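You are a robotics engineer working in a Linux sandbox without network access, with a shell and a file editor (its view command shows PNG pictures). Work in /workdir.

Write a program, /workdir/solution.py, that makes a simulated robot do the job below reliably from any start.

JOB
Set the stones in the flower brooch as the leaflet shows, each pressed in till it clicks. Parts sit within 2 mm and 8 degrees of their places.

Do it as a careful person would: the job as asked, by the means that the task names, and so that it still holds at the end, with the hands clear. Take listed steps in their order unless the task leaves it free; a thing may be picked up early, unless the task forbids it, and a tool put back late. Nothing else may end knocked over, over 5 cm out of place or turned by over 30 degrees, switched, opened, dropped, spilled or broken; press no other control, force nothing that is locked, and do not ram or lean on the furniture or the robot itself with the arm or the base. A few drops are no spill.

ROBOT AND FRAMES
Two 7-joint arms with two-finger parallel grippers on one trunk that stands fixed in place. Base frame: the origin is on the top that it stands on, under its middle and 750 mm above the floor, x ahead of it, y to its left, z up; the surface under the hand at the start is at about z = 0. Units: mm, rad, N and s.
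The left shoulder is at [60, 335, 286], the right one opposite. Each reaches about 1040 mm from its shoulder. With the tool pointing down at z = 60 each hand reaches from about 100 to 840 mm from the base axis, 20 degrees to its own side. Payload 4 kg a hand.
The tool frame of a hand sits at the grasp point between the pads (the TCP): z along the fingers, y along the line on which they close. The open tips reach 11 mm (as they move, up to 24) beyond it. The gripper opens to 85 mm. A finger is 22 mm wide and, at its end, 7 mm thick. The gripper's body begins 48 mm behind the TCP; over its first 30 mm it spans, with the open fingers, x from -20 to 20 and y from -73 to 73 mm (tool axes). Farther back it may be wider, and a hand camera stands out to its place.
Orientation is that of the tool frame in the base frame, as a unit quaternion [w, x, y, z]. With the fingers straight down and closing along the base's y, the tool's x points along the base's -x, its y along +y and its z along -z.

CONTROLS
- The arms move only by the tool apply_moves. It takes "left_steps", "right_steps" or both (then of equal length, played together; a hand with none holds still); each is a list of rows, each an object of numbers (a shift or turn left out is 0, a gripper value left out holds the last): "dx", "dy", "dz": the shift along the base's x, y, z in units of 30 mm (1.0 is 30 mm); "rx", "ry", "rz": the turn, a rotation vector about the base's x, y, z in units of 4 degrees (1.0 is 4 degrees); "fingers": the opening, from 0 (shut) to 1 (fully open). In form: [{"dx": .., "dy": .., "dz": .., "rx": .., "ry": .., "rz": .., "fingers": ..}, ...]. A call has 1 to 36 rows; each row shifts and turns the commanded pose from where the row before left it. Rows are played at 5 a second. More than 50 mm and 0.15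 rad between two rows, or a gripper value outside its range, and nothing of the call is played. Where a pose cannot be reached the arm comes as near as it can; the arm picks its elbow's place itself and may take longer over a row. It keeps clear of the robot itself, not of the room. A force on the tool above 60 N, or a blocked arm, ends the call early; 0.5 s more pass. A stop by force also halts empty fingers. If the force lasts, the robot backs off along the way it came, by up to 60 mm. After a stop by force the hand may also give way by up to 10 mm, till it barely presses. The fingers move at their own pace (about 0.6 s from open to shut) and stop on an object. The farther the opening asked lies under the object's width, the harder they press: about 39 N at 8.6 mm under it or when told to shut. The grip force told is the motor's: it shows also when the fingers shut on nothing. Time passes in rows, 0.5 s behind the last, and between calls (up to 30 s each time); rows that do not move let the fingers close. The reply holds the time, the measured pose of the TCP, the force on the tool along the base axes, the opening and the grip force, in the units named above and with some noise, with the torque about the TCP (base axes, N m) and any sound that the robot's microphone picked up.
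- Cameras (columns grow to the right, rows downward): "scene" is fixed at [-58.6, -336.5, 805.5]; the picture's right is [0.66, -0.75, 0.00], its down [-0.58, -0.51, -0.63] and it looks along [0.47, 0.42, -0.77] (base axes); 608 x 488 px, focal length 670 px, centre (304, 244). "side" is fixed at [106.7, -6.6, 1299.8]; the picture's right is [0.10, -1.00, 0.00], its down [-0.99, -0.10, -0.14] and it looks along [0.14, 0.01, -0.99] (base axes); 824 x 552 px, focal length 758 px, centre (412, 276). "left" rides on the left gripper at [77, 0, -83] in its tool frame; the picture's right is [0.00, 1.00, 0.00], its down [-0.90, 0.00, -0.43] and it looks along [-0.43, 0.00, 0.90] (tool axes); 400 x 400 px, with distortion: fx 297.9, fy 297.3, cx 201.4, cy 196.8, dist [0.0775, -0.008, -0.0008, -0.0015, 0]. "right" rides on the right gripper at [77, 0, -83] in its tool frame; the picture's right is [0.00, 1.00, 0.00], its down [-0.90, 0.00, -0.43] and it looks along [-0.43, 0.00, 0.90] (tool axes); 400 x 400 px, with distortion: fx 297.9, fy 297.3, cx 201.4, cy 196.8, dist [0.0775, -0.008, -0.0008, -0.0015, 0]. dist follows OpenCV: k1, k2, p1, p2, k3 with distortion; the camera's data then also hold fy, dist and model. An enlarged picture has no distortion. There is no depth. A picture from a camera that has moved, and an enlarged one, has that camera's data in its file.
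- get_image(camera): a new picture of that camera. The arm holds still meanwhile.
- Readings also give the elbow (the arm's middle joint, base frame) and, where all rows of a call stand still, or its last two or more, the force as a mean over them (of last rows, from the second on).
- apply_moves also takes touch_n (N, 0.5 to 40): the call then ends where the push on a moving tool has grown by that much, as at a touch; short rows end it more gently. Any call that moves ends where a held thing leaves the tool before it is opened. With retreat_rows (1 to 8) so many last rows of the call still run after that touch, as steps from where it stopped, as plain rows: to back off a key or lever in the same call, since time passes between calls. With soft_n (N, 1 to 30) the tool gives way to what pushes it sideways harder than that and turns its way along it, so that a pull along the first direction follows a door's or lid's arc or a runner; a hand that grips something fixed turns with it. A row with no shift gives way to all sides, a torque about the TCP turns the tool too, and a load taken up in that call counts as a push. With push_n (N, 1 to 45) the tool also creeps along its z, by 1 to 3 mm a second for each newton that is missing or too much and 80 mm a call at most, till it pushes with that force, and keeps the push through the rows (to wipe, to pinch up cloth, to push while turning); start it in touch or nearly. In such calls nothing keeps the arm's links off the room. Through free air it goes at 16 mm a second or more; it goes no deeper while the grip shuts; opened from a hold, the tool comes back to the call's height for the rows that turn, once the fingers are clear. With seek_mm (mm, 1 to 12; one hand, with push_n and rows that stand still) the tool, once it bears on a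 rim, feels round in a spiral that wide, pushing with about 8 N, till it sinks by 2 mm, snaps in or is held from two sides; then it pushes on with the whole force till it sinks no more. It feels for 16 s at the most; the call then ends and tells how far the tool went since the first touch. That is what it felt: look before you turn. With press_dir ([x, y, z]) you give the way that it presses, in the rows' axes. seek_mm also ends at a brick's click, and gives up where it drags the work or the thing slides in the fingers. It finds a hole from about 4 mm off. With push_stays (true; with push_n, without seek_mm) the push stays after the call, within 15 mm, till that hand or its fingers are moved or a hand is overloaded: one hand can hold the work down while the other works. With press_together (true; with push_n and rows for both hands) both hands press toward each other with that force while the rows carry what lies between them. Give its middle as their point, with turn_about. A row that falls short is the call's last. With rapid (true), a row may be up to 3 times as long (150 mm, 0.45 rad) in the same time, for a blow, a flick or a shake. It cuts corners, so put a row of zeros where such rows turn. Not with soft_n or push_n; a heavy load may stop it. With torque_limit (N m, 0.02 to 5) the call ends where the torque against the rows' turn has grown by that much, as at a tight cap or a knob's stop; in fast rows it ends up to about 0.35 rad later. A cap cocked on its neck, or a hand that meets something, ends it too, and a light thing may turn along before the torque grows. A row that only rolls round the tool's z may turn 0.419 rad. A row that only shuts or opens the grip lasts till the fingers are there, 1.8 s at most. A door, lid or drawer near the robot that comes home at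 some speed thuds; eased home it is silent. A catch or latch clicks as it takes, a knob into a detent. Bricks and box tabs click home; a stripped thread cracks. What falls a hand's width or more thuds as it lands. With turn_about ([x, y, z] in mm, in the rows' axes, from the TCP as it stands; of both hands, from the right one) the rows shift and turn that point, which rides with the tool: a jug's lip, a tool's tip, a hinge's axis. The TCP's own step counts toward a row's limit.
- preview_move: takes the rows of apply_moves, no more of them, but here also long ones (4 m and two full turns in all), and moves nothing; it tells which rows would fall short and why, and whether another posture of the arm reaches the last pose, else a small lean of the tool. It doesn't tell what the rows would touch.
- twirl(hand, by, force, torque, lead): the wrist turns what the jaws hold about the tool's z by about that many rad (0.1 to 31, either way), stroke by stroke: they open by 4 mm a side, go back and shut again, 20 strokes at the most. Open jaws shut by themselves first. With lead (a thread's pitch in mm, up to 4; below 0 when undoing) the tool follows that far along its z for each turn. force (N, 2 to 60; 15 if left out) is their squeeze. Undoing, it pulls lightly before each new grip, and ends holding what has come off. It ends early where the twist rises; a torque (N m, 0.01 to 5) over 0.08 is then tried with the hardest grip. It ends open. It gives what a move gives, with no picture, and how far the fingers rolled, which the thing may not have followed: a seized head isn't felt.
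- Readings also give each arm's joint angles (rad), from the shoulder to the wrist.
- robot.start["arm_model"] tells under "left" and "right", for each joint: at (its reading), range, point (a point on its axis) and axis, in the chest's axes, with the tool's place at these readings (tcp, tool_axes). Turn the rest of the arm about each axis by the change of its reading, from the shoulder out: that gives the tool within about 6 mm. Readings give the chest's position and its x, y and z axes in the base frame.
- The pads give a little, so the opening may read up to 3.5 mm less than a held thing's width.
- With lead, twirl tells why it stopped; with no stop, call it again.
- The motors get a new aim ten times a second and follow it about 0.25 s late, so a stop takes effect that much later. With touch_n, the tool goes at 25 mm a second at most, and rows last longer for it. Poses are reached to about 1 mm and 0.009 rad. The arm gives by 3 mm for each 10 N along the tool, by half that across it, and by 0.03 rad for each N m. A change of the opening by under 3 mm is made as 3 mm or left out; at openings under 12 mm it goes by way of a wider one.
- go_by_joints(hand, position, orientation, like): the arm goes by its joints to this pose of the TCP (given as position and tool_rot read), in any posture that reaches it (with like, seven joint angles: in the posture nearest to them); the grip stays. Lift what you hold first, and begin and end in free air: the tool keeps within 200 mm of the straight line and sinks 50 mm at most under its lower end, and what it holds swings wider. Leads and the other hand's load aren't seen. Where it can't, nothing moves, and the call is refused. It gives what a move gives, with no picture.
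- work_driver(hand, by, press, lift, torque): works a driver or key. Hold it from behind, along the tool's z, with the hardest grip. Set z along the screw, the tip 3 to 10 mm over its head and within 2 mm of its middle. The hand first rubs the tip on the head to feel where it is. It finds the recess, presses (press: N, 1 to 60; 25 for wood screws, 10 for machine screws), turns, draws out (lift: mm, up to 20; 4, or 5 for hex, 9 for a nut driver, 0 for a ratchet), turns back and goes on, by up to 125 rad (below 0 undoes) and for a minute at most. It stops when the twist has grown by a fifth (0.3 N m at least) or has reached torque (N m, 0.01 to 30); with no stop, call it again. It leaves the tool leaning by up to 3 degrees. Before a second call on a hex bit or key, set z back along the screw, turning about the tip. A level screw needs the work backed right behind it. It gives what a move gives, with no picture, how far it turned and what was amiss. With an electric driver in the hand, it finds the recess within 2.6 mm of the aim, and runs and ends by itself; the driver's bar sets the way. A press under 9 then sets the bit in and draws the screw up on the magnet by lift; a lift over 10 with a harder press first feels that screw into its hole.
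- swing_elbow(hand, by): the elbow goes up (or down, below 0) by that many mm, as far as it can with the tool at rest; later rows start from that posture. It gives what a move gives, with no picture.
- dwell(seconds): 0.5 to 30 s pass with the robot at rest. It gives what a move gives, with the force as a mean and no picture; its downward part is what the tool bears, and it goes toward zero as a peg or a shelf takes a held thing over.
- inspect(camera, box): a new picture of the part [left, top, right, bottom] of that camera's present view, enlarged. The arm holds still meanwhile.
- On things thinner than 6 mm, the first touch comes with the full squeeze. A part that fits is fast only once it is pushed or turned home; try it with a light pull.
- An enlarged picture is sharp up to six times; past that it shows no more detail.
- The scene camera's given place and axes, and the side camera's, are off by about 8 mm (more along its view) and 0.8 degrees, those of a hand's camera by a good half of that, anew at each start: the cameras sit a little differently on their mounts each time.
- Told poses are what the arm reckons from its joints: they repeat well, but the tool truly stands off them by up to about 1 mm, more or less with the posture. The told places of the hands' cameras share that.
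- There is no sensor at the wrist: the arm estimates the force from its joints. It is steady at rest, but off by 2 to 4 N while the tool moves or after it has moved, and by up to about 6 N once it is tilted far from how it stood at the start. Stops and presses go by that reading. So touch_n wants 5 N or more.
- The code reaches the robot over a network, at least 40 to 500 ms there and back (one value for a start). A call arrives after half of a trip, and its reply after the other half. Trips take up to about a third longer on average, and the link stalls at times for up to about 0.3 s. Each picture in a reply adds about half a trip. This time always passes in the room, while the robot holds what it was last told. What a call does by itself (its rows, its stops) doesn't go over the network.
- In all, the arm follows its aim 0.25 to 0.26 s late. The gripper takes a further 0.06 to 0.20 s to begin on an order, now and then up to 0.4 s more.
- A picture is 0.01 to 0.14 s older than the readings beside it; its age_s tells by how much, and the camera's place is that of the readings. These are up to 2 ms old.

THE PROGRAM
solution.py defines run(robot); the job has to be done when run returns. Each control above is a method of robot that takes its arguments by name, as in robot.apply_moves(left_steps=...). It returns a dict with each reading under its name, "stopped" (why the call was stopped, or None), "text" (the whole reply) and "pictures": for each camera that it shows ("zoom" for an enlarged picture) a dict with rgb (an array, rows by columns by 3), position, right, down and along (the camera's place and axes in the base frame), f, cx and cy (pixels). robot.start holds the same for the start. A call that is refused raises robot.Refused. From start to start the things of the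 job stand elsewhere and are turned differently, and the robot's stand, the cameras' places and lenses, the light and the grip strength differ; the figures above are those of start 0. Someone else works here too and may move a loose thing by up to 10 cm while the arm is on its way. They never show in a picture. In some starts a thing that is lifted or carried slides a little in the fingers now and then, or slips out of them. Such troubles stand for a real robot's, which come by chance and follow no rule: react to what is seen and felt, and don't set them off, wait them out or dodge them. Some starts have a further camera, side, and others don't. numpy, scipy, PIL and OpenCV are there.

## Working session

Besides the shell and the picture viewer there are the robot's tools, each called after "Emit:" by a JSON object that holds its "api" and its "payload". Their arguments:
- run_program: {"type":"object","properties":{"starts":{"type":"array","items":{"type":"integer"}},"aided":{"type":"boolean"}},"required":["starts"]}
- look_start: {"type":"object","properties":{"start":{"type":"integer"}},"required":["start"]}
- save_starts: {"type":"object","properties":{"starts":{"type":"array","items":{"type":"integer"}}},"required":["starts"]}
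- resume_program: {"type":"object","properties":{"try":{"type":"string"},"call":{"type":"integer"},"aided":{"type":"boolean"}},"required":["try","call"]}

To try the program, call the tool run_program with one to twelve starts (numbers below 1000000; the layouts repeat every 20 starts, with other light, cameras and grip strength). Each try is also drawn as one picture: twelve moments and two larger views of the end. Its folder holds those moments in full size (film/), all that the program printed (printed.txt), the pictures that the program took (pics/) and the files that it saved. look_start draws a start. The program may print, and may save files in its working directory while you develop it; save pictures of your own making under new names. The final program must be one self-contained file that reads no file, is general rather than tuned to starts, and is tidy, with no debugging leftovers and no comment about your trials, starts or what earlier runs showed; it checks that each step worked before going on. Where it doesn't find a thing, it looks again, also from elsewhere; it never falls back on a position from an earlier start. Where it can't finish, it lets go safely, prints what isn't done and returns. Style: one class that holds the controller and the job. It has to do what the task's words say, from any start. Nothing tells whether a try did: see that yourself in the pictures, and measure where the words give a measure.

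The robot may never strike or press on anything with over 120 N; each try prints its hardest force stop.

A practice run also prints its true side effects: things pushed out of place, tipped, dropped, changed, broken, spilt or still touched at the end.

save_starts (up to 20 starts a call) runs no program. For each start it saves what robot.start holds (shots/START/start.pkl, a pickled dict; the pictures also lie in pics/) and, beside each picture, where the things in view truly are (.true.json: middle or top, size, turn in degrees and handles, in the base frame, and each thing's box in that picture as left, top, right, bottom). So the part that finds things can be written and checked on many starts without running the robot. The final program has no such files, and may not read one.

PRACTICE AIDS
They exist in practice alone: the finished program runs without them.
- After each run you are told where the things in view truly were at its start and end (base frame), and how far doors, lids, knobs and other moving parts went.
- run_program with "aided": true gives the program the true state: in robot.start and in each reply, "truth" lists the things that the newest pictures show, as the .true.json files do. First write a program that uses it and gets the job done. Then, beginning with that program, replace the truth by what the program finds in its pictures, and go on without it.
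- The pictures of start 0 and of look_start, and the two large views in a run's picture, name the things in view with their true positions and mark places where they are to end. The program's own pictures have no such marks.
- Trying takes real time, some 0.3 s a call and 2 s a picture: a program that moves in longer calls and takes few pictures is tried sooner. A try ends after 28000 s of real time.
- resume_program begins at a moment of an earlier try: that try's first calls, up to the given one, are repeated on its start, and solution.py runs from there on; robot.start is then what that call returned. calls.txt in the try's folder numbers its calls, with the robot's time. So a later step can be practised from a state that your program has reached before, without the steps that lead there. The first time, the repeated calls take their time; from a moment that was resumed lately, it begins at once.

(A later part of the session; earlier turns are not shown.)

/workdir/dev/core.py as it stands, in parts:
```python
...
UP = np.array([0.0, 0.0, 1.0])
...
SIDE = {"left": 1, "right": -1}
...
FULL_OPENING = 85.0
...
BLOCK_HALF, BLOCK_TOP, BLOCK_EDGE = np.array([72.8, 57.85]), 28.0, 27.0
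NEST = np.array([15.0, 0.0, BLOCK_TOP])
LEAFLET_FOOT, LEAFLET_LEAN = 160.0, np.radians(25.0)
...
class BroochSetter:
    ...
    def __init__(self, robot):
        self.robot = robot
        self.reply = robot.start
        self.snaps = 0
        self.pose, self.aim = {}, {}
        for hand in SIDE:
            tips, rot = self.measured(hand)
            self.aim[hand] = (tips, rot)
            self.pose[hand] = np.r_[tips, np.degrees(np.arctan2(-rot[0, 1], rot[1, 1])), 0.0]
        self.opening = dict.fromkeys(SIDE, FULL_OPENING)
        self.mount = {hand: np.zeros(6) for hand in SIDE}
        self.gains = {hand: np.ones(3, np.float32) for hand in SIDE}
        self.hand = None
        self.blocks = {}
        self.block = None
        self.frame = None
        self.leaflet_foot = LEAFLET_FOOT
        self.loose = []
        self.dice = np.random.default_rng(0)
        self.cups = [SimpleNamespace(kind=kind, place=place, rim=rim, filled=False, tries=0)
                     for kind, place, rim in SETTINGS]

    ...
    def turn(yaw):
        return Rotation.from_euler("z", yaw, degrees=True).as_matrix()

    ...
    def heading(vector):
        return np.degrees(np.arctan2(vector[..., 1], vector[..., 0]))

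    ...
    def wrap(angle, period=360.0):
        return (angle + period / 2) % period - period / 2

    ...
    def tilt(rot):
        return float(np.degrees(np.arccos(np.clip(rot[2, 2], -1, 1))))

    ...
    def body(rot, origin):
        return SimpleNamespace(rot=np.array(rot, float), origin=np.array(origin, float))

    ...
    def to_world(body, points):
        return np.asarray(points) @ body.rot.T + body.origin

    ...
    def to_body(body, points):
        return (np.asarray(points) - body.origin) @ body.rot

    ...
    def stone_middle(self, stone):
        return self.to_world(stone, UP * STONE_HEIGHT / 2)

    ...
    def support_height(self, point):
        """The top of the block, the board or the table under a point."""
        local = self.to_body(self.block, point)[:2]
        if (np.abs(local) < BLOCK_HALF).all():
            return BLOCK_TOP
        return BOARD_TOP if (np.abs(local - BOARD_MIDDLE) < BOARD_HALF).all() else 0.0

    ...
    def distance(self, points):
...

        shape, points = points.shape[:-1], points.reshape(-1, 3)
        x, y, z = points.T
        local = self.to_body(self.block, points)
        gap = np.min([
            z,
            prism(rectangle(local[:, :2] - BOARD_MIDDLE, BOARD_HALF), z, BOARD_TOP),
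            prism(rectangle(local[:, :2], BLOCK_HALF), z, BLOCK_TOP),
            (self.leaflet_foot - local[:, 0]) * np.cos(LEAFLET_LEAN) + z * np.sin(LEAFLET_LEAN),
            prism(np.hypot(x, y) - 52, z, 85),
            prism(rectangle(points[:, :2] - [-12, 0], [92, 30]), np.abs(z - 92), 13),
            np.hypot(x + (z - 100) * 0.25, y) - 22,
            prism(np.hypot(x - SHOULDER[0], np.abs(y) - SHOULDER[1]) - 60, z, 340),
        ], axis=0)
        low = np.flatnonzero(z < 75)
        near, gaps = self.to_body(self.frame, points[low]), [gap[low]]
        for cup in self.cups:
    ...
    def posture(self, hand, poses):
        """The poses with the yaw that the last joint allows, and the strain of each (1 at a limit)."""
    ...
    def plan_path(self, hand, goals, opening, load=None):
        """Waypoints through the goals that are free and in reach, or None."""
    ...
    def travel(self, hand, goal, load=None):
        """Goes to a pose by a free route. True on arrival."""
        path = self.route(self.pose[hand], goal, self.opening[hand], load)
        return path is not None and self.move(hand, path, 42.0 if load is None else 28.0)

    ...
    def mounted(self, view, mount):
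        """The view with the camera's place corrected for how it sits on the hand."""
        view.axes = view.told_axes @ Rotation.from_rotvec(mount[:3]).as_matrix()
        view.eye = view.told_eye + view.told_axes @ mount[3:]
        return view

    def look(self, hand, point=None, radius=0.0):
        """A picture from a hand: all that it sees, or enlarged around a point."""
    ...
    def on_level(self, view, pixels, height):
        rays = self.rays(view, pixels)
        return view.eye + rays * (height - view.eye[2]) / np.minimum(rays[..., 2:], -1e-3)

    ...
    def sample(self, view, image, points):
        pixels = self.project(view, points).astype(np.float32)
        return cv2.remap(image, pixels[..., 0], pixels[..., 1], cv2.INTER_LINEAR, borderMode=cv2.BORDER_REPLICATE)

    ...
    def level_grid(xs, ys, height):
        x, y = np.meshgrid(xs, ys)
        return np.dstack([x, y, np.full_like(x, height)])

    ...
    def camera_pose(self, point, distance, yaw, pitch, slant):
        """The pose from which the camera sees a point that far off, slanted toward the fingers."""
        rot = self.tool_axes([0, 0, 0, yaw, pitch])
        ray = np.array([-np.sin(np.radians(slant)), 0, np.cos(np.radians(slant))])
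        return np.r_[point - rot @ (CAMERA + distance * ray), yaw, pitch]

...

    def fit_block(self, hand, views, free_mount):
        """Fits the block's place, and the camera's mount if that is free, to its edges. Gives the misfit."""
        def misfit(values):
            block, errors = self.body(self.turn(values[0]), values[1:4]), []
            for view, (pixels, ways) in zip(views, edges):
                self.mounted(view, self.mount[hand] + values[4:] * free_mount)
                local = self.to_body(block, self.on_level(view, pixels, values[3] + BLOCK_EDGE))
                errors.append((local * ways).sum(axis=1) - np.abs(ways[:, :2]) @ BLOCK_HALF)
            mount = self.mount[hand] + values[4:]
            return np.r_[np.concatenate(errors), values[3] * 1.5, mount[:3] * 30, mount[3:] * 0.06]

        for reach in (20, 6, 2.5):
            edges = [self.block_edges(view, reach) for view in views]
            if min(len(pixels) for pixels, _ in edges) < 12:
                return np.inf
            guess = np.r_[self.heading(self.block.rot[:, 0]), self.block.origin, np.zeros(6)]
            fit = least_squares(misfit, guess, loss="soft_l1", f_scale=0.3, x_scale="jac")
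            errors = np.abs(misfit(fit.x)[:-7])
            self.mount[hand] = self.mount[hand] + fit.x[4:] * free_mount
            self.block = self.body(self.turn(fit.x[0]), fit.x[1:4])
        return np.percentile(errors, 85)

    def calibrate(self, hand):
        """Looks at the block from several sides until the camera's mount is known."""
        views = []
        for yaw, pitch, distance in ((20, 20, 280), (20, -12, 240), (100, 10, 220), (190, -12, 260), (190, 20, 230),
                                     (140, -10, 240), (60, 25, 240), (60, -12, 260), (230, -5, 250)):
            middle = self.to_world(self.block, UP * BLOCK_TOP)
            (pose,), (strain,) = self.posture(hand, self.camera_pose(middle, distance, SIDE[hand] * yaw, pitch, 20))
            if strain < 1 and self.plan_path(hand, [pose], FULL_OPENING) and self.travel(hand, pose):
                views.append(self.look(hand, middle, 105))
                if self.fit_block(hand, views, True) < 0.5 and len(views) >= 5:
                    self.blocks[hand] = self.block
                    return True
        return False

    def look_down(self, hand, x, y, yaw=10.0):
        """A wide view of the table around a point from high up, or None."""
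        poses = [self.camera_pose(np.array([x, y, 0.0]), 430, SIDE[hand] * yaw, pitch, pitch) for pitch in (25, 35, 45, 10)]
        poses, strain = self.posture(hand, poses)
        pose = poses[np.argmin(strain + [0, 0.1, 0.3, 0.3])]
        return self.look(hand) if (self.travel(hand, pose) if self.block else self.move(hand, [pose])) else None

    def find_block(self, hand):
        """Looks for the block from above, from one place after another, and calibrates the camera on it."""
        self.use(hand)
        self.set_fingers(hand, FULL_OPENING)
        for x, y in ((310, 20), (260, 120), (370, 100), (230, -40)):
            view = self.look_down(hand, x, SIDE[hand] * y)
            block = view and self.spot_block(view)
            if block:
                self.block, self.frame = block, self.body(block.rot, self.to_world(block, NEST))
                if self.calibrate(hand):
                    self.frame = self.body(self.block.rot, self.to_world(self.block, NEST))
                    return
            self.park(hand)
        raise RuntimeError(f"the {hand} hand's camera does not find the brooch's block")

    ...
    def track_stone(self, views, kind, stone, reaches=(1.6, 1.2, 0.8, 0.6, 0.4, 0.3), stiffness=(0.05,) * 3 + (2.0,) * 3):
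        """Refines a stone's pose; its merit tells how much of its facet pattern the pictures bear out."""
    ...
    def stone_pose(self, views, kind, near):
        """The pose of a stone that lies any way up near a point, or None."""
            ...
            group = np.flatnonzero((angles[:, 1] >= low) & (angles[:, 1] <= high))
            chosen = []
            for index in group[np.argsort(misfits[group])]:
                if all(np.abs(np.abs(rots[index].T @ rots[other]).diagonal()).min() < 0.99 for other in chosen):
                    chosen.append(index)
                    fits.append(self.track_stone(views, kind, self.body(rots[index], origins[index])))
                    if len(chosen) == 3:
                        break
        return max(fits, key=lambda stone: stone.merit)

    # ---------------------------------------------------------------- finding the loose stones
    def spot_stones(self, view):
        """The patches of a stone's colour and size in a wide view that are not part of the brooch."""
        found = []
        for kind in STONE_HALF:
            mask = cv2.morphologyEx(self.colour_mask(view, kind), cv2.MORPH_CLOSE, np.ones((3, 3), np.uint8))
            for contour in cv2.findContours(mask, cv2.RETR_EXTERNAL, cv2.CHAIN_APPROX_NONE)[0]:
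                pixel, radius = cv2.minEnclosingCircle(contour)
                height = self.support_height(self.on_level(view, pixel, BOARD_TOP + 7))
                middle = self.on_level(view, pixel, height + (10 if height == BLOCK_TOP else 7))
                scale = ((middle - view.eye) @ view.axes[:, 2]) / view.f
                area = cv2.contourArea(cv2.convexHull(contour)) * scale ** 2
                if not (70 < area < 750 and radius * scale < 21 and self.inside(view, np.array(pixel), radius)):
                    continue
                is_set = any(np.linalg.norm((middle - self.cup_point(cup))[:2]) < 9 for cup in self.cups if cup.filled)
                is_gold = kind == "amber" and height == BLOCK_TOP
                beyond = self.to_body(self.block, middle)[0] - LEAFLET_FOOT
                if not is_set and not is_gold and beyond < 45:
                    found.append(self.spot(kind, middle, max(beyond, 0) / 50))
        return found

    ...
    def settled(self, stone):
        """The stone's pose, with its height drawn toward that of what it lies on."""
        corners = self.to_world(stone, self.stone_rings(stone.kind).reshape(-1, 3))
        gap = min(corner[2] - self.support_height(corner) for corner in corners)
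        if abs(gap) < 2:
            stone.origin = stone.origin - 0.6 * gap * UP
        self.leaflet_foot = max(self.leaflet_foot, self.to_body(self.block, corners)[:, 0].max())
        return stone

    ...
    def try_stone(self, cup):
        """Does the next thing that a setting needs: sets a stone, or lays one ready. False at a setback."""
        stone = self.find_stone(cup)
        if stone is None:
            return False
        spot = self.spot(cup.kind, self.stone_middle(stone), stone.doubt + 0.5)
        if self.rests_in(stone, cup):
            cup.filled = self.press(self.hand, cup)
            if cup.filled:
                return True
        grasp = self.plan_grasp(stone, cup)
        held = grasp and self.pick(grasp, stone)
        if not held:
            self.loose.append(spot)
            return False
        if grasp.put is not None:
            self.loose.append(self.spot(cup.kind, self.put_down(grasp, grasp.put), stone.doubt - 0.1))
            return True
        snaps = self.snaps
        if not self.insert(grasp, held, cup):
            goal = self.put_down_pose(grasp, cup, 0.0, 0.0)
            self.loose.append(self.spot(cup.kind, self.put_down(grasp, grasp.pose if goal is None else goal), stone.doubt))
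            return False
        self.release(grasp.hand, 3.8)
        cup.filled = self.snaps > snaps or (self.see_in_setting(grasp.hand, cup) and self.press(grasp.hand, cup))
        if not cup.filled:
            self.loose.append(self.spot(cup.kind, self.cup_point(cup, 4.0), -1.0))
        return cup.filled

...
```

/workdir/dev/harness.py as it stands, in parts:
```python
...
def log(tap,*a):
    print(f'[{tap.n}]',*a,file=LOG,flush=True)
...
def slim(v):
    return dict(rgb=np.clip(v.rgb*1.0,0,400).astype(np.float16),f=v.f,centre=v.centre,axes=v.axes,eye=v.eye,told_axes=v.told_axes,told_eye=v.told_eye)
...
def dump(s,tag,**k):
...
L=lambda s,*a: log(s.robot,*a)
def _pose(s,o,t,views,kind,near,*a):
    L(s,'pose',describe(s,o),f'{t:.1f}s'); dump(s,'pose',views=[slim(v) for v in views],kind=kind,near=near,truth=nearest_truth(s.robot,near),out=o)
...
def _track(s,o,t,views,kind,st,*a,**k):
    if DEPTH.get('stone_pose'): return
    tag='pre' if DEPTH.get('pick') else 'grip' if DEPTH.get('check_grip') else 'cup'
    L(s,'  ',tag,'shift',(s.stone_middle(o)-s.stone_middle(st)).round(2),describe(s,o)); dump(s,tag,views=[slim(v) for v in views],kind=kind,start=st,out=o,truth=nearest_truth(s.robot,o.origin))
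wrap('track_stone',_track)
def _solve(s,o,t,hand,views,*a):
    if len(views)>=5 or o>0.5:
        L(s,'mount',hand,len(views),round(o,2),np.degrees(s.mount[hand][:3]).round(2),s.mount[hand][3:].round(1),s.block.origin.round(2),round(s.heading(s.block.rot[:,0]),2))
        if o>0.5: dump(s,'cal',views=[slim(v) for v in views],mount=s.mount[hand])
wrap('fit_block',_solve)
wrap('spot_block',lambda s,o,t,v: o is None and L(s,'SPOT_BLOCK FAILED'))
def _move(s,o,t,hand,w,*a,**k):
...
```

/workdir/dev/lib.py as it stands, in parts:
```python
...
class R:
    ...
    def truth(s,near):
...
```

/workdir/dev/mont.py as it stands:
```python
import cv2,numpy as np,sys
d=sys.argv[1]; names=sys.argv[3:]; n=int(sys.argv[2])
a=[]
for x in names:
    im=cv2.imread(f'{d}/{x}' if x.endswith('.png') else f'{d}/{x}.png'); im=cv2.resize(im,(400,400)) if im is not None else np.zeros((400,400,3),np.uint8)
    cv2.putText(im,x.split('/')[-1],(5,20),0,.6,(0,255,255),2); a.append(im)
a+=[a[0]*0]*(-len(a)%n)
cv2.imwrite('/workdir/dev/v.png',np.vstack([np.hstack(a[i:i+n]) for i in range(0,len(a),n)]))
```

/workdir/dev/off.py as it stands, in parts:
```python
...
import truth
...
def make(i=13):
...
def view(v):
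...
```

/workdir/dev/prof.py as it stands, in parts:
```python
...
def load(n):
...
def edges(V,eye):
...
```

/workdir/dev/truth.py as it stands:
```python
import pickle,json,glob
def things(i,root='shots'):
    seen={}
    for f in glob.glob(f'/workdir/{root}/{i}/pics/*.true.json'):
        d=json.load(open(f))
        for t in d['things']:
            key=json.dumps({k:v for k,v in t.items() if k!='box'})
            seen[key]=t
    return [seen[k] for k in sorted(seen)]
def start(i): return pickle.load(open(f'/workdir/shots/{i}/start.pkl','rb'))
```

Emit:
{"api": "run_program", "payload": {"starts": [0], "aided": true}}

```text
start 0: the program ran to its end; ended at 750 s after 390 calls; force stops 0; side effects: none; picture: runs/009_start0/film.png
truly, at the start (base frame, mm): petal stone middle [411.0, 174.0, 18.0], turned -179.0 degrees; petal stone middle [229.0, 121.0, 18.0], turned 142.0 degrees; petal stone middle [439.0, -156.0, 6.0], turned -138.0 degrees; petal stone middle [311.0, 155.0, 18.0], turned 45.0 degrees; petal stone middle [376.0, 58.0, 18.0], turned 108.0 degrees; petal stone middle [221.0, 181.0, 18.0], turned -54.0 degrees; centre stone middle [403.0, 3.0, 18.0], turned 171.0 degrees; leaf stone middle [124.0, -10.0, 6.0], turned 106.0 degrees; brooch leaflet middle [578.0, -57.0, 133.0], turned -91.0 degrees; brooch frame middle [286.0, -50.0, 33.0], turned -90.0 degrees; bead hank middle [593.0, 405.0, 17.0], turned 4.0 degrees; brooch work board middle [300.0, -50.0, 17.0], turned -90.0 degrees; sample bead tub middle [590.0, 450.0, 23.0], turned -86.0 degrees; bead hank middle [587.0, 495.0, 17.0], turned 4.0 degrees
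truly, at the end (base frame, mm): petal stone middle [281.0, -36.0, 37.0], turned -179.0 degrees; petal stone middle [229.0, 121.0, 18.0], turned 142.0 degrees; petal stone middle [439.0, -156.0, 6.0], turned -138.0 degrees; petal stone middle [311.0, 155.0, 18.0], turned 45.0 degrees; petal stone middle [331.0, -36.0, 37.0], turned 121.0 degrees; petal stone middle [221.0, 181.0, 18.0], turned -54.0 degrees; centre stone middle [403.0, 3.0, 18.0], turned 171.0 degrees; leaf stone middle [124.0, -10.0, 6.0], turned 106.0 degrees; pink t-shirt middle [275.0, -588.0, 26.0], its own corners (two of the hem, then the upper outer ends) [[220.0, -611.0, 6.0], [246.0, -564.0, 2.0], [284.0, -621.0, 1.0], [274.0, -442.0, 7.0]], the middle of its top edge [315.0, -550.0, 2.0], 20% lying open; brooch frame middle [287.0, -50.0, 33.0], turned -90.0 degrees; bead hank middle [593.0, 405.0, 17.0], turned 4.0 degrees; sample bead tub middle [590.0, 450.0, 23.0], turned -86.0 degrees; brooch work board middle [300.0, -50.0, 17.0], turned -90.0 degrees; bead hank middle [587.0, 495.0, 17.0], turned 4.0 degrees; brooch leaflet middle [578.0, -57.0, 133.0], turned -91.0 degrees; spare tape roll middle [600.0, -570.0, 24.0], turned 90.0 degrees
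Not done: a pink stone would not go into its setting. Still to be set: pink, purple, purple, purple, amber, green.
filled 2 tries [0, 1, 16, 0, 0, 0, 0, 0]
```

```bash
cd /workdir; cut -c1-230 runs/009_start0/log.txt | head -90
```

```text
[18] mount right 5 0.14 [ 0.18 -0.1   0.11] [ 0.1  4.5 -8.1] [289.57 -50.41   0.27] 0.14
[23] survey ('right',) pink[ 438 -157] pink[374  56] purple[228 118] amber[402   2] green[123 -11]
[41] mount left 5 0.2 [-0.21 -0.12 -0.41] [-6.6 -1.8 -1.3] [291.15 -50.31  -0.15] 0.66
[46] survey ('left',) pink[ 443 -155] pink[378  58] purple[231 120] amber[406   3] green[127 -10] pink[411 175] purple[312 151] purple[220 185]
[53] pose pink mid [377.   57.5  18.3] tilt 5 yaw -72 low 11.4 merit 27 | truth [[376.0, 58.0, 18.0], 108.0, 0] 0.2s
[54]   plan ('left', [376.9, 58.1, 16.8, 17.8, 0.0], 28.6, 'SET', [330.9, -35.5, 36.8, 30.7, 0.0], 0.0) 0.1s
[57]    pre shift [-0.39  0.46 -0.09] pink mid [376.6  57.9  18.6] tilt 4 yaw -72 low 11.9 merit 64 | truth [[376.0, 58.0, 18.0], 108.0, 0]
[58]      feel 8.0 left 0.0 off [ 0.73 -0.    0.23] z 17.0 [0.0, -1.1, 0.8]
[60]   pick [0.67 0.39 4.55] 18.0 18.5
[62]    frame True [ 0.14 -0.15  0.01] [ 0.01 -0.03 -0.  ] 121
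[63]    grip shift [ 0.37 -0.08  0.01] pink mid [330.6 -36.4  80.6] tilt 2 yaw -58 low 74.0 merit 65 | truth [[330.0, -36.0, 80.0], 121.0, 0]
[65]      feel 8.0 left 0.0 off [ 0.02 -0.22 -0.63] z 41.1 [0.8, -0.2, 1.1]
[66]      feel 6.0 left 5.4 off [ 0.42 -0.22  5.37] z 37.1 [0.4, 1.0, 2.0]
[69]    cup shift [ 0.69 -0.45 -0.  ] pink mid [331.7 -36.1  38.2] tilt 3 yaw 92 low 31.6 merit 63 | truth [[331.0, -36.0, 39.0], 121.0, 0]
[69]    cup shift [ 0.67 -0.44 -0.  ] pink mid [331.7 -36.1  38.2] tilt 3 yaw 93 low 31.6 merit 61 | truth [[331.0, -36.0, 39.0], 121.0, 0]
[69]    cup shift [ 0.56 -0.4  -0.01] pink mid [331.6 -36.   38.2] tilt 4 yaw 111 low 31.5 merit 38 | truth [[331.0, -36.0, 39.0], 121.0, 0]
[72]      feel 8.0 left 0.0 off [ 0.46  0.04 -0.28] z 46.7 [0.2, -0.5, 1.5]
[73]      apply_moves ['heard: snap']
[73]      feel 24.0 left 18.5 off [ 0.22 -0.2  18.52] z 43.5 [0.7, -0.6, 0.9]
[75] == try 0 pink True filled t=110
[83] pose pink mid [ 439.6 -155.4    8.8] tilt 1 yaw 43 low 2.4 merit 47 | truth [[439.0, -156.0, 6.0], -138.0, 0] 0.2s
[83]   plan None 3.6s
[83] == try 1 pink False  t=123
[89] pose pink mid [412.1 173.9  18.7] tilt 0 yaw 1 low 12.4 merit 34 | truth [[411.0, 174.0, 18.0], -179.0, 0] 0.1s
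[90]   plan ('left', [412.1, 173.8, 16.5, 150.6, 0.0], 28.0, 'SET', [281.2, -36.2, 36.8, 150.7, 0.0], 0.0) 0.1s
[93]    pre shift [-0.44 -0.15  0.2 ] pink mid [411.6 173.7  18.6] tilt 1 yaw 1 low 12.3 merit 79 | truth [[411.0, 174.0, 18.0], -179.0, 0]
[94]      feel 8.0 left 0.0 off [-0.47 -0.52 -0.39] z 16.1 [0.7, -0.4, -0.1]
[96]   pick [ 0.19 -0.04  3.91] 18.0 18.7
[98]    frame True [ 0.53 -0.11  0.05] [ 0.01  0.   -0.25] 133
[99]    grip shift [ 0.6  -0.42 -0.02] pink mid [281.2 -36.1  81.2] tilt 2 yaw 1 low 74.8 merit 65 | truth [[280.0, -35.0, 80.0], -179.0, 0]
[101]      feel 8.0 left 0.0 off [0.3  0.2  0.18] z 41.3 [-0.8, -1.2, 0.9]
[102]      feel 6.0 left 6.2 off [ 0.5  -0.1   6.18] z 37.3 [-0.1, -0.8, 1.8]
[105]    cup shift [-0.12 -0.13  0.  ] pink mid [281.6 -36.2  38.3] tilt 1 yaw 91 low 31.9 merit 68 | truth [[281.0, -36.0, 39.0], -179.0, 0]
[105]    cup shift [-0.12 -0.13  0.  ] pink mid [281.6 -36.2  38.3] tilt 1 yaw 92 low 31.9 merit 67 | truth [[281.0, -36.0, 39.0], -179.0, 0]
[105]    cup shift [-0.11 -0.13  0.  ] pink mid [281.6 -36.2  38.3] tilt 1 yaw 121 low 31.9 merit 68 | truth [[281.0, -36.0, 39.0], -179.0, 0]
[108]      feel 8.0 left 0.0 off [-0.33  0.46  0.1 ] z 47.1 [0.0, -0.6, 1.5]
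[109]      apply_moves ['heard: snap']
[109]      feel 24.0 left 18.7 off [-0.33 -0.64 18.7 ] z 43.7 [-0.6, 1.1, 2.8]
[111] == try 1 pink True filled t=168
[119] pose pink mid [ 438.2 -156.4    6.9] tilt 0 yaw 72 low 0.6 merit 81 | truth [[439.0, -156.0, 6.0], -138.0, 0] 0.2s
[119]   plan None 3.2s
[119] == try 2 pink False  t=182
[124] survey ('right', 0) purple[229 118] amber[402   2] green[123 -11] purple[312 155] purple[220 185] pink[ 439 -157]
[129] survey ('left', 0) purple[230 119] amber[406   3] green[126  -9] purple[311 152] purple[220 185] pink[ 442 -155]
[137] pose pink mid [ 438.3 -156.5    7. ] tilt 0 yaw -138 low 0.8 merit 62 | truth [[439.0, -156.0, 6.0], -138.0, 0] 0.1s
[137]   plan None 3.3s
[137] == try 2 pink False  t=218
[142] survey ('right', 0) purple[228 118] amber[402   2] green[122 -11] purple[311 152] purple[220 185] pink[ 439 -157] green[ 494 -208]
[147] survey ('left', 0) purple[230 119] amber[406   3] green[125 -10] purple[311 152] purple[219 186] pink[ 442 -155] green[ 494 -208]
[155] pose pink mid [ 438.3 -156.3    6.5] tilt 0 yaw -137 low 0.2 merit 80 | truth [[439.0, -156.0, 6.0], -138.0, 0] 0.2s
[155]   plan None 3.6s
[155] == try 2 pink False  t=254
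[160] survey ('right', 0) purple[229 119] amber[402   2] green[123 -11] purple[311 152] purple[219 186] green[ 494 -208] pink[ 439 -157]
[165] survey ('left', 0) purple[231 119] amber[406   3] green[126 -10] purple[312 152] purple[220 186] green[ 494 -208] pink[ 442 -154]
[173] pose pink mid [ 438.2 -156.5    7.1] tilt 0 yaw 102 low 0.8 merit 84 | truth [[439.0, -156.0, 6.0], -138.0, 0] 0.2s
[173]   plan None 3.6s
[173] == try 2 pink False  t=290
[178] survey ('right', 0) purple[228 118] amber[402   2] green[123 -11] purple[312 152] purple[220 186] green[ 494 -208] pink[ 439 -157]
[183] survey ('left', 0) purple[230 119] amber[406   3] green[126 -10] purple[312 151] purple[220 185] green[ 494 -208] pink[ 442 -154]
[191] pose pink mid [ 438.3 -156.6    7.4] tilt 1 yaw 12 low 1.1 merit 54 | truth [[439.0, -156.0, 6.0], -138.0, 0] 0.2s
[191]   plan None 3.9s
[191] == try 2 pink False  t=326
[196] survey ('right', 0) purple[229 118] amber[402   2] green[122 -11] purple[312 151] purple[220 185] green[ 495 -208] pink[ 438 -157]
[201] survey ('left', 0) purple[231 119] amber[406   3] green[127  -9] purple[311 154] purple[220 185] green[ 495 -208] pink[ 443 -154]
[209] pose pink mid [ 438.3 -156.5    6.5] tilt 0 yaw -138 low 0.2 merit 69 | truth [[439.0, -156.0, 6.0], -138.0, 0] 0.2s
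[209]   plan None 3.9s
[209] == try 2 pink False  t=363
[214] survey ('right', 0) purple[229 118] amber[402   2] green[124 -10] purple[311 154] purple[220 185] green[ 494 -208] pink[ 438 -157]
[219] survey ('left', 0) purple[231 119] amber[406   3] green[126 -10] purple[311 154] purple[220 185] green[ 494 -208] pink[ 443 -154]
[227] pose pink mid [ 438.2 -156.4    6.7] tilt 0 yaw -17 low 0.4 merit 81 | truth [[439.0, -156.0, 6.0], -138.0, 0] 0.2s
[227]   plan None 4.0s
[227] == try 2 pink False  t=400
[232] survey ('right', 0) purple[229 118] amber[402   2] green[122 -11] purple[311 154] purple[220 185] green[ 494 -208] pink[ 439 -157]
[237] survey ('left', 0) purple[231 119] amber[406   3] green[126 -10] purple[312 154] purple[220 186] green[ 494 -208] pink[ 443 -155]
[245] pose pink mid [ 438.3 -156.5    7.2] tilt 0 yaw 12 low 0.9 merit 61 | truth [[439.0, -156.0, 6.0], -138.0, 0] 0.2s
[245]   plan None 3.9s
[245] == try 2 pink False  t=437
[250] survey ('right', 0) purple[229 118] amber[402   2] green[124 -11] purple[312 154] purple[220 186] green[ 494 -208] pink[ 439 -157] amber[494 -30]
[255] survey ('left', 0) purple[231 119] amber[406   3] green[126 -10] purple[312 154] purple[220 185] green[ 494 -208] pink[ 443 -155] amber[494 -30]
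[263] pose pink mid [ 439.4 -155.3    8.9] tilt 0 yaw 13 low 2.6 merit 48 | truth [[439.0, -156.0, 6.0], -138.0, 0] 0.2s
[263]   plan None 4.1s
[263] == try 2 pink False  t=474
[268] survey ('left', 0) purple[231 120] amber[406   3] green[128  -9] purple[311 154] purple[219 185] green[ 494 -208] amber[494 -30] pink[ 442 -154]
[273] survey ('right', 0) purple[228 119] amber[402   2] green[122 -11] purple[311 154] purple[219 185] green[ 494 -208] amber[494 -30] pink[ 438 -157]
[280] pose pink mid [ 438.4 -156.6    6.9] tilt 0 yaw 72 low 0.6 merit 58 | truth [[439.0, -156.0, 6.0], -138.0, 0] 0.2s
[280]   plan None 4.1s
[280] == try 2 pink False  t=511
[285] survey ('right', 0) purple[228 118] amber[402   2] green[124 -11] purple[311 154] purple[219 185] green[ 494 -207] amber[494 -30] pink[ 439 -157]
[291] survey ('left', 0) purple[231 120] amber[406   3] green[126 -10] purple[312 153] purple[220 185] green[ 494 -207] amber[494 -30] pink[ 443 -155]
[299] pose pink mid [ 439.5 -155.4    9.4] tilt 1 yaw -167 low 3.0 merit 47 | truth [[439.0, -156.0, 6.0], -138.0, 0] 0.2s
```

```bash
cd /workdir; ls runs/009_start0/pics | head -40 | tr '\n' ' '; cd dev; cat > t_pose.py <<'E'
from off import *
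import glob
s=make(0)
for f in sorted(glob.glob(sys.argv[1]+'/d*_pose.pkl'))[:8]:
    d=pickle.load(open(f,'rb')); views=[view(v) for v in d['views']]; st=d['out']
    print(f[-14:],d['hand'],round(st.merit),round(s.tilt(st.rot),1),end=' | ')
    for v in views:
        a=s.track_stone([v],d['kind'],st,(1.2,.8,.6,.4,.3),(1,1,1,2,2,2))
        print((s.stone_middle(a)-s.stone_middle(st)).round(2),round(s.tilt(a.rot),1),round(a.merit),end=' ')
    print()
for i in range(20):
    T=truth.things(i); b=[t for t in T if 'work board' in t['name']][0]['centre']; l=[t for t in T if 'leaflet' in t['name']][0]
    far=[(t['centre'][0]-b[0]+10.5,t['centre'][1]-b[1],t['tilt']) for t in T if 'stone' in t['name'] and t['centre'][0]-b[0]>125]
    print(i,l['centre'][0]-b[0]+10.5,l['centre'][1]-b[1],l['size'],l['yaw'],far)
E
python3 t_pose.py ../runs/009_start0
```

```text
000_left.json 000_left.png 000_right.json 000_right.png 000_scene.json 000_scene.png 000_side.json 000_side.png 003_zoom.json 003_zoom.png 007_zoom.json 007_zoom.png 010_zoom.json 010_zoom.png 014_zoom.json 014_zoom.png 018_zoom.json 018_zoom.png 021_zoom.json 021_zoom.png 025_zoom.json 025_zoom.png 027_zoom.json 027_zoom.png 031_zoom.json 031_zoom.png 035_zoom.json 035_zoom.png 038_zoom.json 038_zoom.png 042_zoom.json 042_zoom.png 045_zoom.json 045_zoom.png 049_zoom.json 049_zoom.png 053_zoom.json 053_zoom.png 055_zoom.json 055_zoom.png d0053_pose.pkl left 27 5.4 | [ 0.04 -0.07  0.03] 4.4 49 [-0.39  0.71 -0.  ] 0.6 78 
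d0083_pose.pkl left 47 1.1 | [-0.02  0.04 -0.1 ] 0.4 86 [-0.12 -0.14 -0.05] 2.9 15 
d0089_pose.pkl left 34 0.2 | [-0.48  0.41 -0.01] 3.7 56 [ 0.07 -0.05  0.02] 0.3 74 
d0119_pose.pkl right 81 0.3 | [-0.01  0.04  0.03] 0.3 83 [ 0.02 -0.04  0.04] 0.3 80 
d0137_pose.pkl right 62 0.2 | [-0.01  0.19  0.04] 0.4 81 [ 0.01 -0.11  0.01] 0.4 85 
d0155_pose.pkl right 80 0.5 | [-0.02 -0.06  0.06] 0.6 82 [0.03 0.05 0.04] 0.3 84 
d0173_pose.pkl right 84 0.3 | [-0.01  0.01  0.03] 0.3 84 [ 0.01 -0.    0.  ] 0.3 86 
d0191_pose.pkl right 54 0.5 | [-0.    0.32  0.01] 0.4 79 [-0.   -0.1  -0.01] 0.5 85 
0 288.5 -7.0 [420.0, 193.0, 265.0] -91.0 [(149.5, -106.0, 0)]
1 287.5 -34.0 [420.0, 193.0, 265.0] -89.0 [(155.5, -20.0, 0)]
2 286.5 43.0 [420.0, 193.0, 265.0] -90.0 [(168.5, 167.0, 180)]
3 271.5 64.0 [420.0, 193.0, 265.0] -94.0 []
4 275.5 98.0 [420.0, 193.0, 265.0] -86.0 []
5 274.5 -22.0 [420.0, 193.0, 265.0] -91.0 []
6 275.5 0.0 [420.0, 193.0, 265.0] -90.0 [(153.5, -66.0, 0)]
7 280.5 -23.0 [420.0, 193.0, 265.0] -91.0 []
8 268.5 -62.0 [420.0, 193.0, 265.0] -87.0 []
9 271.5 -84.0 [420.0, 193.0, 265.0] -90.0 [(163.5, 55.0, 180), (167.5, 90.0, 167)]
10 266.5 30.0 [420.0, 193.0, 265.0] -89.0 []
11 264.5 54.0 [420.0, 193.0, 265.0] -88.0 []
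12 263.5 -115.0 [420.0, 193.0, 265.0] -89.0 []
13 277.5 34.0 [420.0, 193.0, 265.0] -91.0 [(146.5, -136.0, 90)]
14 265.5 66.0 [420.0, 193.0, 265.0] -87.0 []
15 262.5 -49.0 [420.0, 193.0, 265.0] -89.0 []
16 287.5 83.0 [420.0, 193.0, 265.0] -90.0 [(154.5, 56.0, 0)]
17 270.5 42.0 [420.0, 193.0, 265.0] -86.0 []
18 284.5 -19.0 [420.0, 193.0, 265.0] -87.0 []
19 290.5 -22.0 [420.0, 193.0, 265.0] -89.0 [(150.5, -13.0, 0), (152.5, -177.0, 0)]
```

```bash
cd /workdir; python3 dev/mont.py runs/009_start0/pics 4 $(ls runs/009_start0/pics | grep zoom.png | sed -n '1p;7p;8p;14p;15p;23p;24p;25p')
```

```text
(no output)
```

View /workdir/dev/v.png

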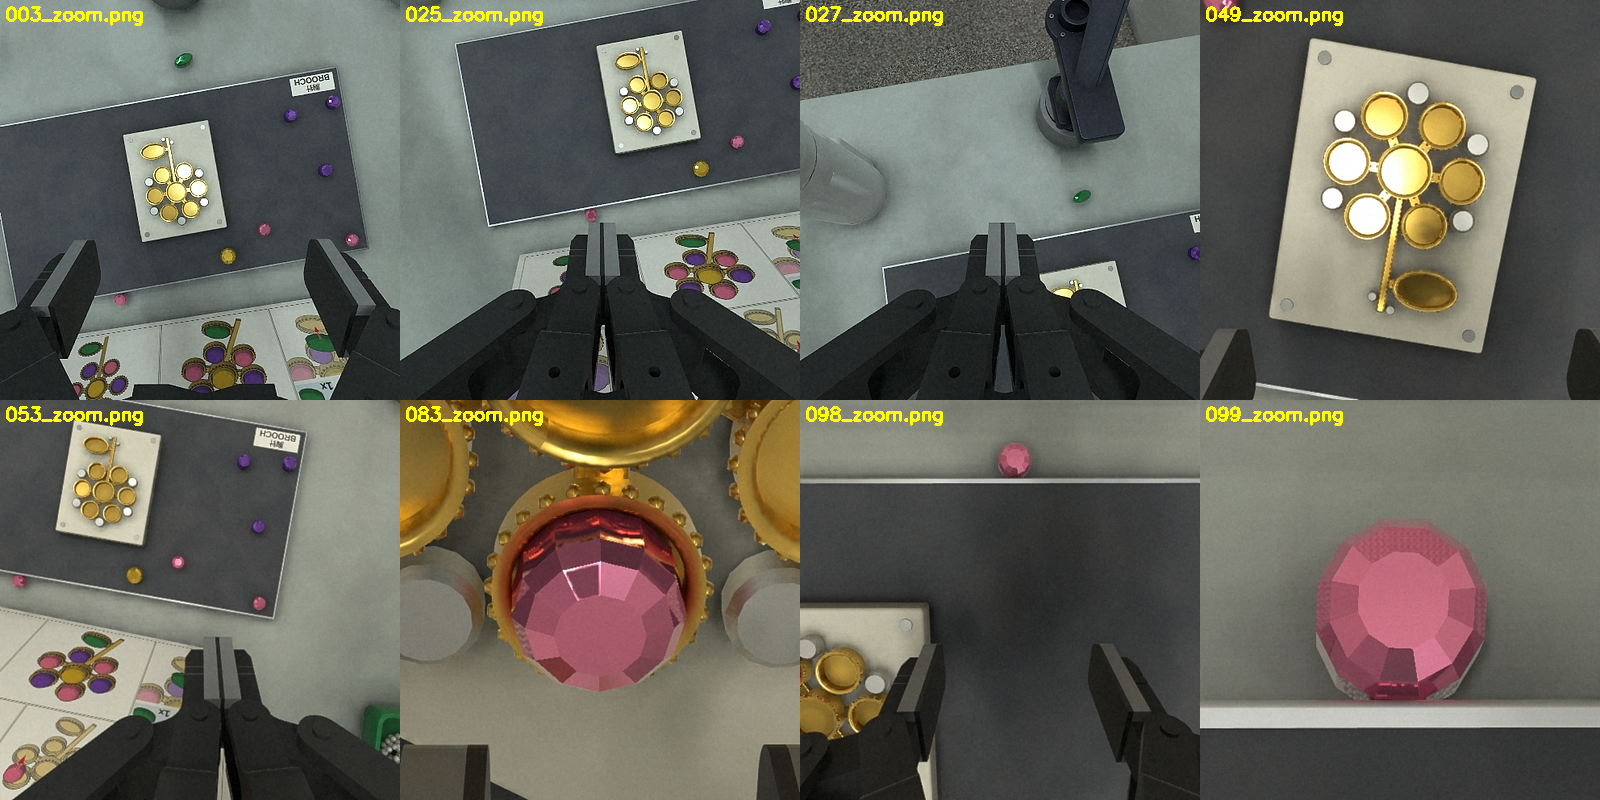

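```bash
cd /workdir; cat > dev/ed.py <<'E'
class Ed:
    def __init__(s,path='/workdir/dev/core.py'): s.p=path; s.s=open(path).read()
    def sub(s,a,b):
        assert s.s.count(a)==1,(a,s.s.count(a)); s.s=s.s.replace(a,b)
    def rep(s,a,b,new):
        assert s.s.count(a)==1,(a,s.s.count(a))
        i=s.s.index(a); j=s.s.index(b,i+1) if b else len(s.s); s.s=s.s[:i]+new+s.s[j:]
    def save(s): open(s.p,'w').write(s.s)
E
cd dev; python3 - <<'E'
from ed import Ed
e=Ed()
e.rep('    def calibrate(self, hand):','    def look_down','''    def calibrate(self, hand):
        """Looks at the block from several sides until the camera's mount is known."""
        views, middle = [], self.to_world(self.block, UP * BLOCK_TOP)
        for yaw, pitch, distance, slant, aside in (
                (20, 25, 340, 25, 95), (20, -12, 210, 15, 0), (100, 10, 320, 8, -90), (190, -12, 330, 25, 90),
                (190, 22, 200, 22, 0), (130, 0, 210, 20, 0), (60, 25, 240, 20, 0), (60, -12, 300, 20, -70), (230, -5, 250, 20, 0)):
            point = middle + self.turn(SIDE[hand] * yaw)[:, 1] * SIDE[hand] * aside
            (pose,), (strain,) = self.posture(hand, self.camera_pose(point, distance, SIDE[hand] * yaw, pitch, slant))
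            if strain < 1 and self.plan_path(hand, [pose], FULL_OPENING) and self.travel(hand, pose):
                views.append(self.look(hand, middle, 105))
                if self.fit_block(hand, views) < 0.5 and len(views) >= 6:
                    self.blocks[hand] = self.block
                    return True
        return False

    def measure_leaflet(self, view):
        """Finds the line where the white leaflet meets the table behind the board."""
        xs, ys = np.arange(LEAFLET_FOOT - 8, LEAFLET_FOOT + 55, 0.5), np.arange(-130.0, 131, 5)
        best = 0.04
        for yaw in np.arange(-7, 7.1, 0.5):
            points = self.to_world(self.block, self.level_grid(xs, ys, 0.0) @ self.turn(yaw).T)
            shades = np.log(self.sample(view, view.rgb, points).mean(axis=2) + 10)
            rises = np.percentile(shades[:, 8:] - shades[:, :-8], 40, axis=0)
            if rises.max() > best:
                best, self.leaflet = rises.max(), SimpleNamespace(way=self.turn(yaw)[:, 0], foot=xs[rises.argmax() + 4] - 1.5)

''')
e.sub('def fit_block(self, hand, views, free_mount):','def fit_block(self, hand, views):')
e.sub('''"""Fits the block's place, and the camera's mount if that is free, to its edges. Gives the misfit."""''','''"""Fits the block's place and the camera's mount to the block's edges. Gives the misfit."""''')
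e.rep('        def misfit(values):\n            block, errors','        for reach in (20','''        def misfit(values):
            block, errors = self.body(self.turn(values[6]), values[7:]), []
            for view, (pixels, ways) in zip(views, edges):
                local = self.to_body(block, self.on_level(self.mounted(view, values[:6]), pixels, values[9] + BLOCK_EDGE))
                errors.append((local * ways).sum(axis=1) - np.abs(ways[:, :2]) @ BLOCK_HALF)
            return np.r_[np.concatenate(errors), values[:3] * 30, values[3:6] * 0.06, values[9] * 1.5]

''')
e.rep("            guess = np.r_[self.heading(self.block.rot[:, 0]), self.block.origin, np.zeros(6)]",'        return np.percentile(errors','''            guess = np.r_[self.mount[hand], self.heading(self.block.rot[:, 0]), self.block.origin]
            fit = least_squares(misfit, guess, loss="soft_l1", f_scale=0.3, x_scale="jac")
            errors = np.abs(misfit(fit.x)[:-7])
            self.mount[hand], self.block = fit.x[:6], self.body(self.turn(fit.x[6]), fit.x[7:])
''')
e.sub('''                    self.frame = self.body(self.block.rot, self.to_world(self.block, NEST))
                    return
''','''                    self.frame = self.body(self.block.rot, self.to_world(self.block, NEST))
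                    self.measure_leaflet(self.mounted(view, self.mount[hand]))
                    return
''')
e.sub('self.leaflet_foot = LEAFLET_FOOT','self.leaflet = SimpleNamespace(way=np.array([1.0, 0.0, 0.0]), foot=LEAFLET_FOOT)')
e.sub('(self.leaflet_foot - local[:, 0]) * np.cos','(self.leaflet.foot - local @ self.leaflet.way) * np.cos')
e.sub("        self.leaflet_foot = max(self.leaflet_foot, self.to_body(self.block, corners)[:, 0].max())\n","        self.leaflet.foot = max(self.leaflet.foot, (self.to_body(self.block, corners) @ self.leaflet.way).max() - 2)\n")
e.sub("beyond = self.to_body(self.block, middle)[0] - LEAFLET_FOOT","beyond = self.to_body(self.block, middle) @ self.leaflet.way - self.leaflet.foot")
e.sub("and beyond < 45:","and beyond < 25:")
e.sub("max(beyond, 0) / 50","max(beyond, 0) / 10")
e.sub('''        if abs(gap) < 2:
            stone.origin = stone.origin - 0.6 * gap * UP
''','''        if abs(gap) < (1.5 if self.support_height(stone.origin) == BLOCK_TOP else 3.5):
            stone.origin = stone.origin - 0.75 * gap * UP
''')
e.sub('''        return max(fits, key=lambda stone: stone.merit)
''','''        stone = max(fits, key=lambda fit: fit.merit)
        for _ in range(2):
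            alone = [self.track_stone([view], kind, stone, (1.0, 0.6, 0.4, 0.3), (1, 1, 1, 5, 5, 5)) for view in views]
            shifts = np.array([self.stone_middle(fit) for fit in alone]) - self.stone_middle(stone)
            for view, shift in zip(views, shifts):
                view.eye = view.eye - shift + shifts.mean(axis=0)
            stone = self.track_stone(views, kind, stone, (1.0, 0.6, 0.4, 0.3))
        return stone
''')
e.sub('stone.doubt + 0.5)','stone.doubt + 0.3)')
e.save()
h=Ed('harness.py')
h.sub("if len(views)>=5 or","if len(views)>=6 or")
h.sub("wrap('spot_block'","wrap('measure_leaflet',lambda s,o,t,v: (L(s,'leaflet',round(s.leaflet.foot,1),round(s.heading(s.leaflet.way),1)),dump(s,'leaflet',views=[slim(v)])))\nwrap('spot_block'")
h.sub("'find_x'" if 0 else "    L(s,'  ',tag,'shift'","    if tag=='cup' and o.merit<12: return\n    L(s,'  ',tag,'shift'")
h.save()
E
cat > t_pose.py <<'E'
from off import *
import glob
s=make(0)
for f in sorted(glob.glob(sys.argv[1]+'/d*_pose.pkl'))[:4]:
    d=pickle.load(open(f,'rb')); views=[view(v) for v in d['views']]; st=s.stone_pose(views,d['kind'],d['near'])
    print(f[-14:],d['hand'],round(st.merit),round(s.tilt(st.rot),1),s.stone_middle(st).round(1),d['truth'])
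E
python3 t_pose.py ../runs/009_start0; cd ..; cat dev/core.py dev/harness.py > solution.py
```

```text
d0053_pose.pkl left 66 0.2 [376.8  57.6  18.5] [[376.0, 58.0, 18.0], 108.0, 0]
d0083_pose.pkl left 49 0.1 [ 439.5 -155.5    8.8] [[439.0, -156.0, 6.0], -138.0, 0]
d0089_pose.pkl left 68 0.1 [411.8 174.1  18.7] [[411.0, 174.0, 18.0], -179.0, 0]
d0119_pose.pkl right 81 0.3 [ 438.2 -156.4    6.9] [[439.0, -156.0, 6.0], -138.0, 0]
```

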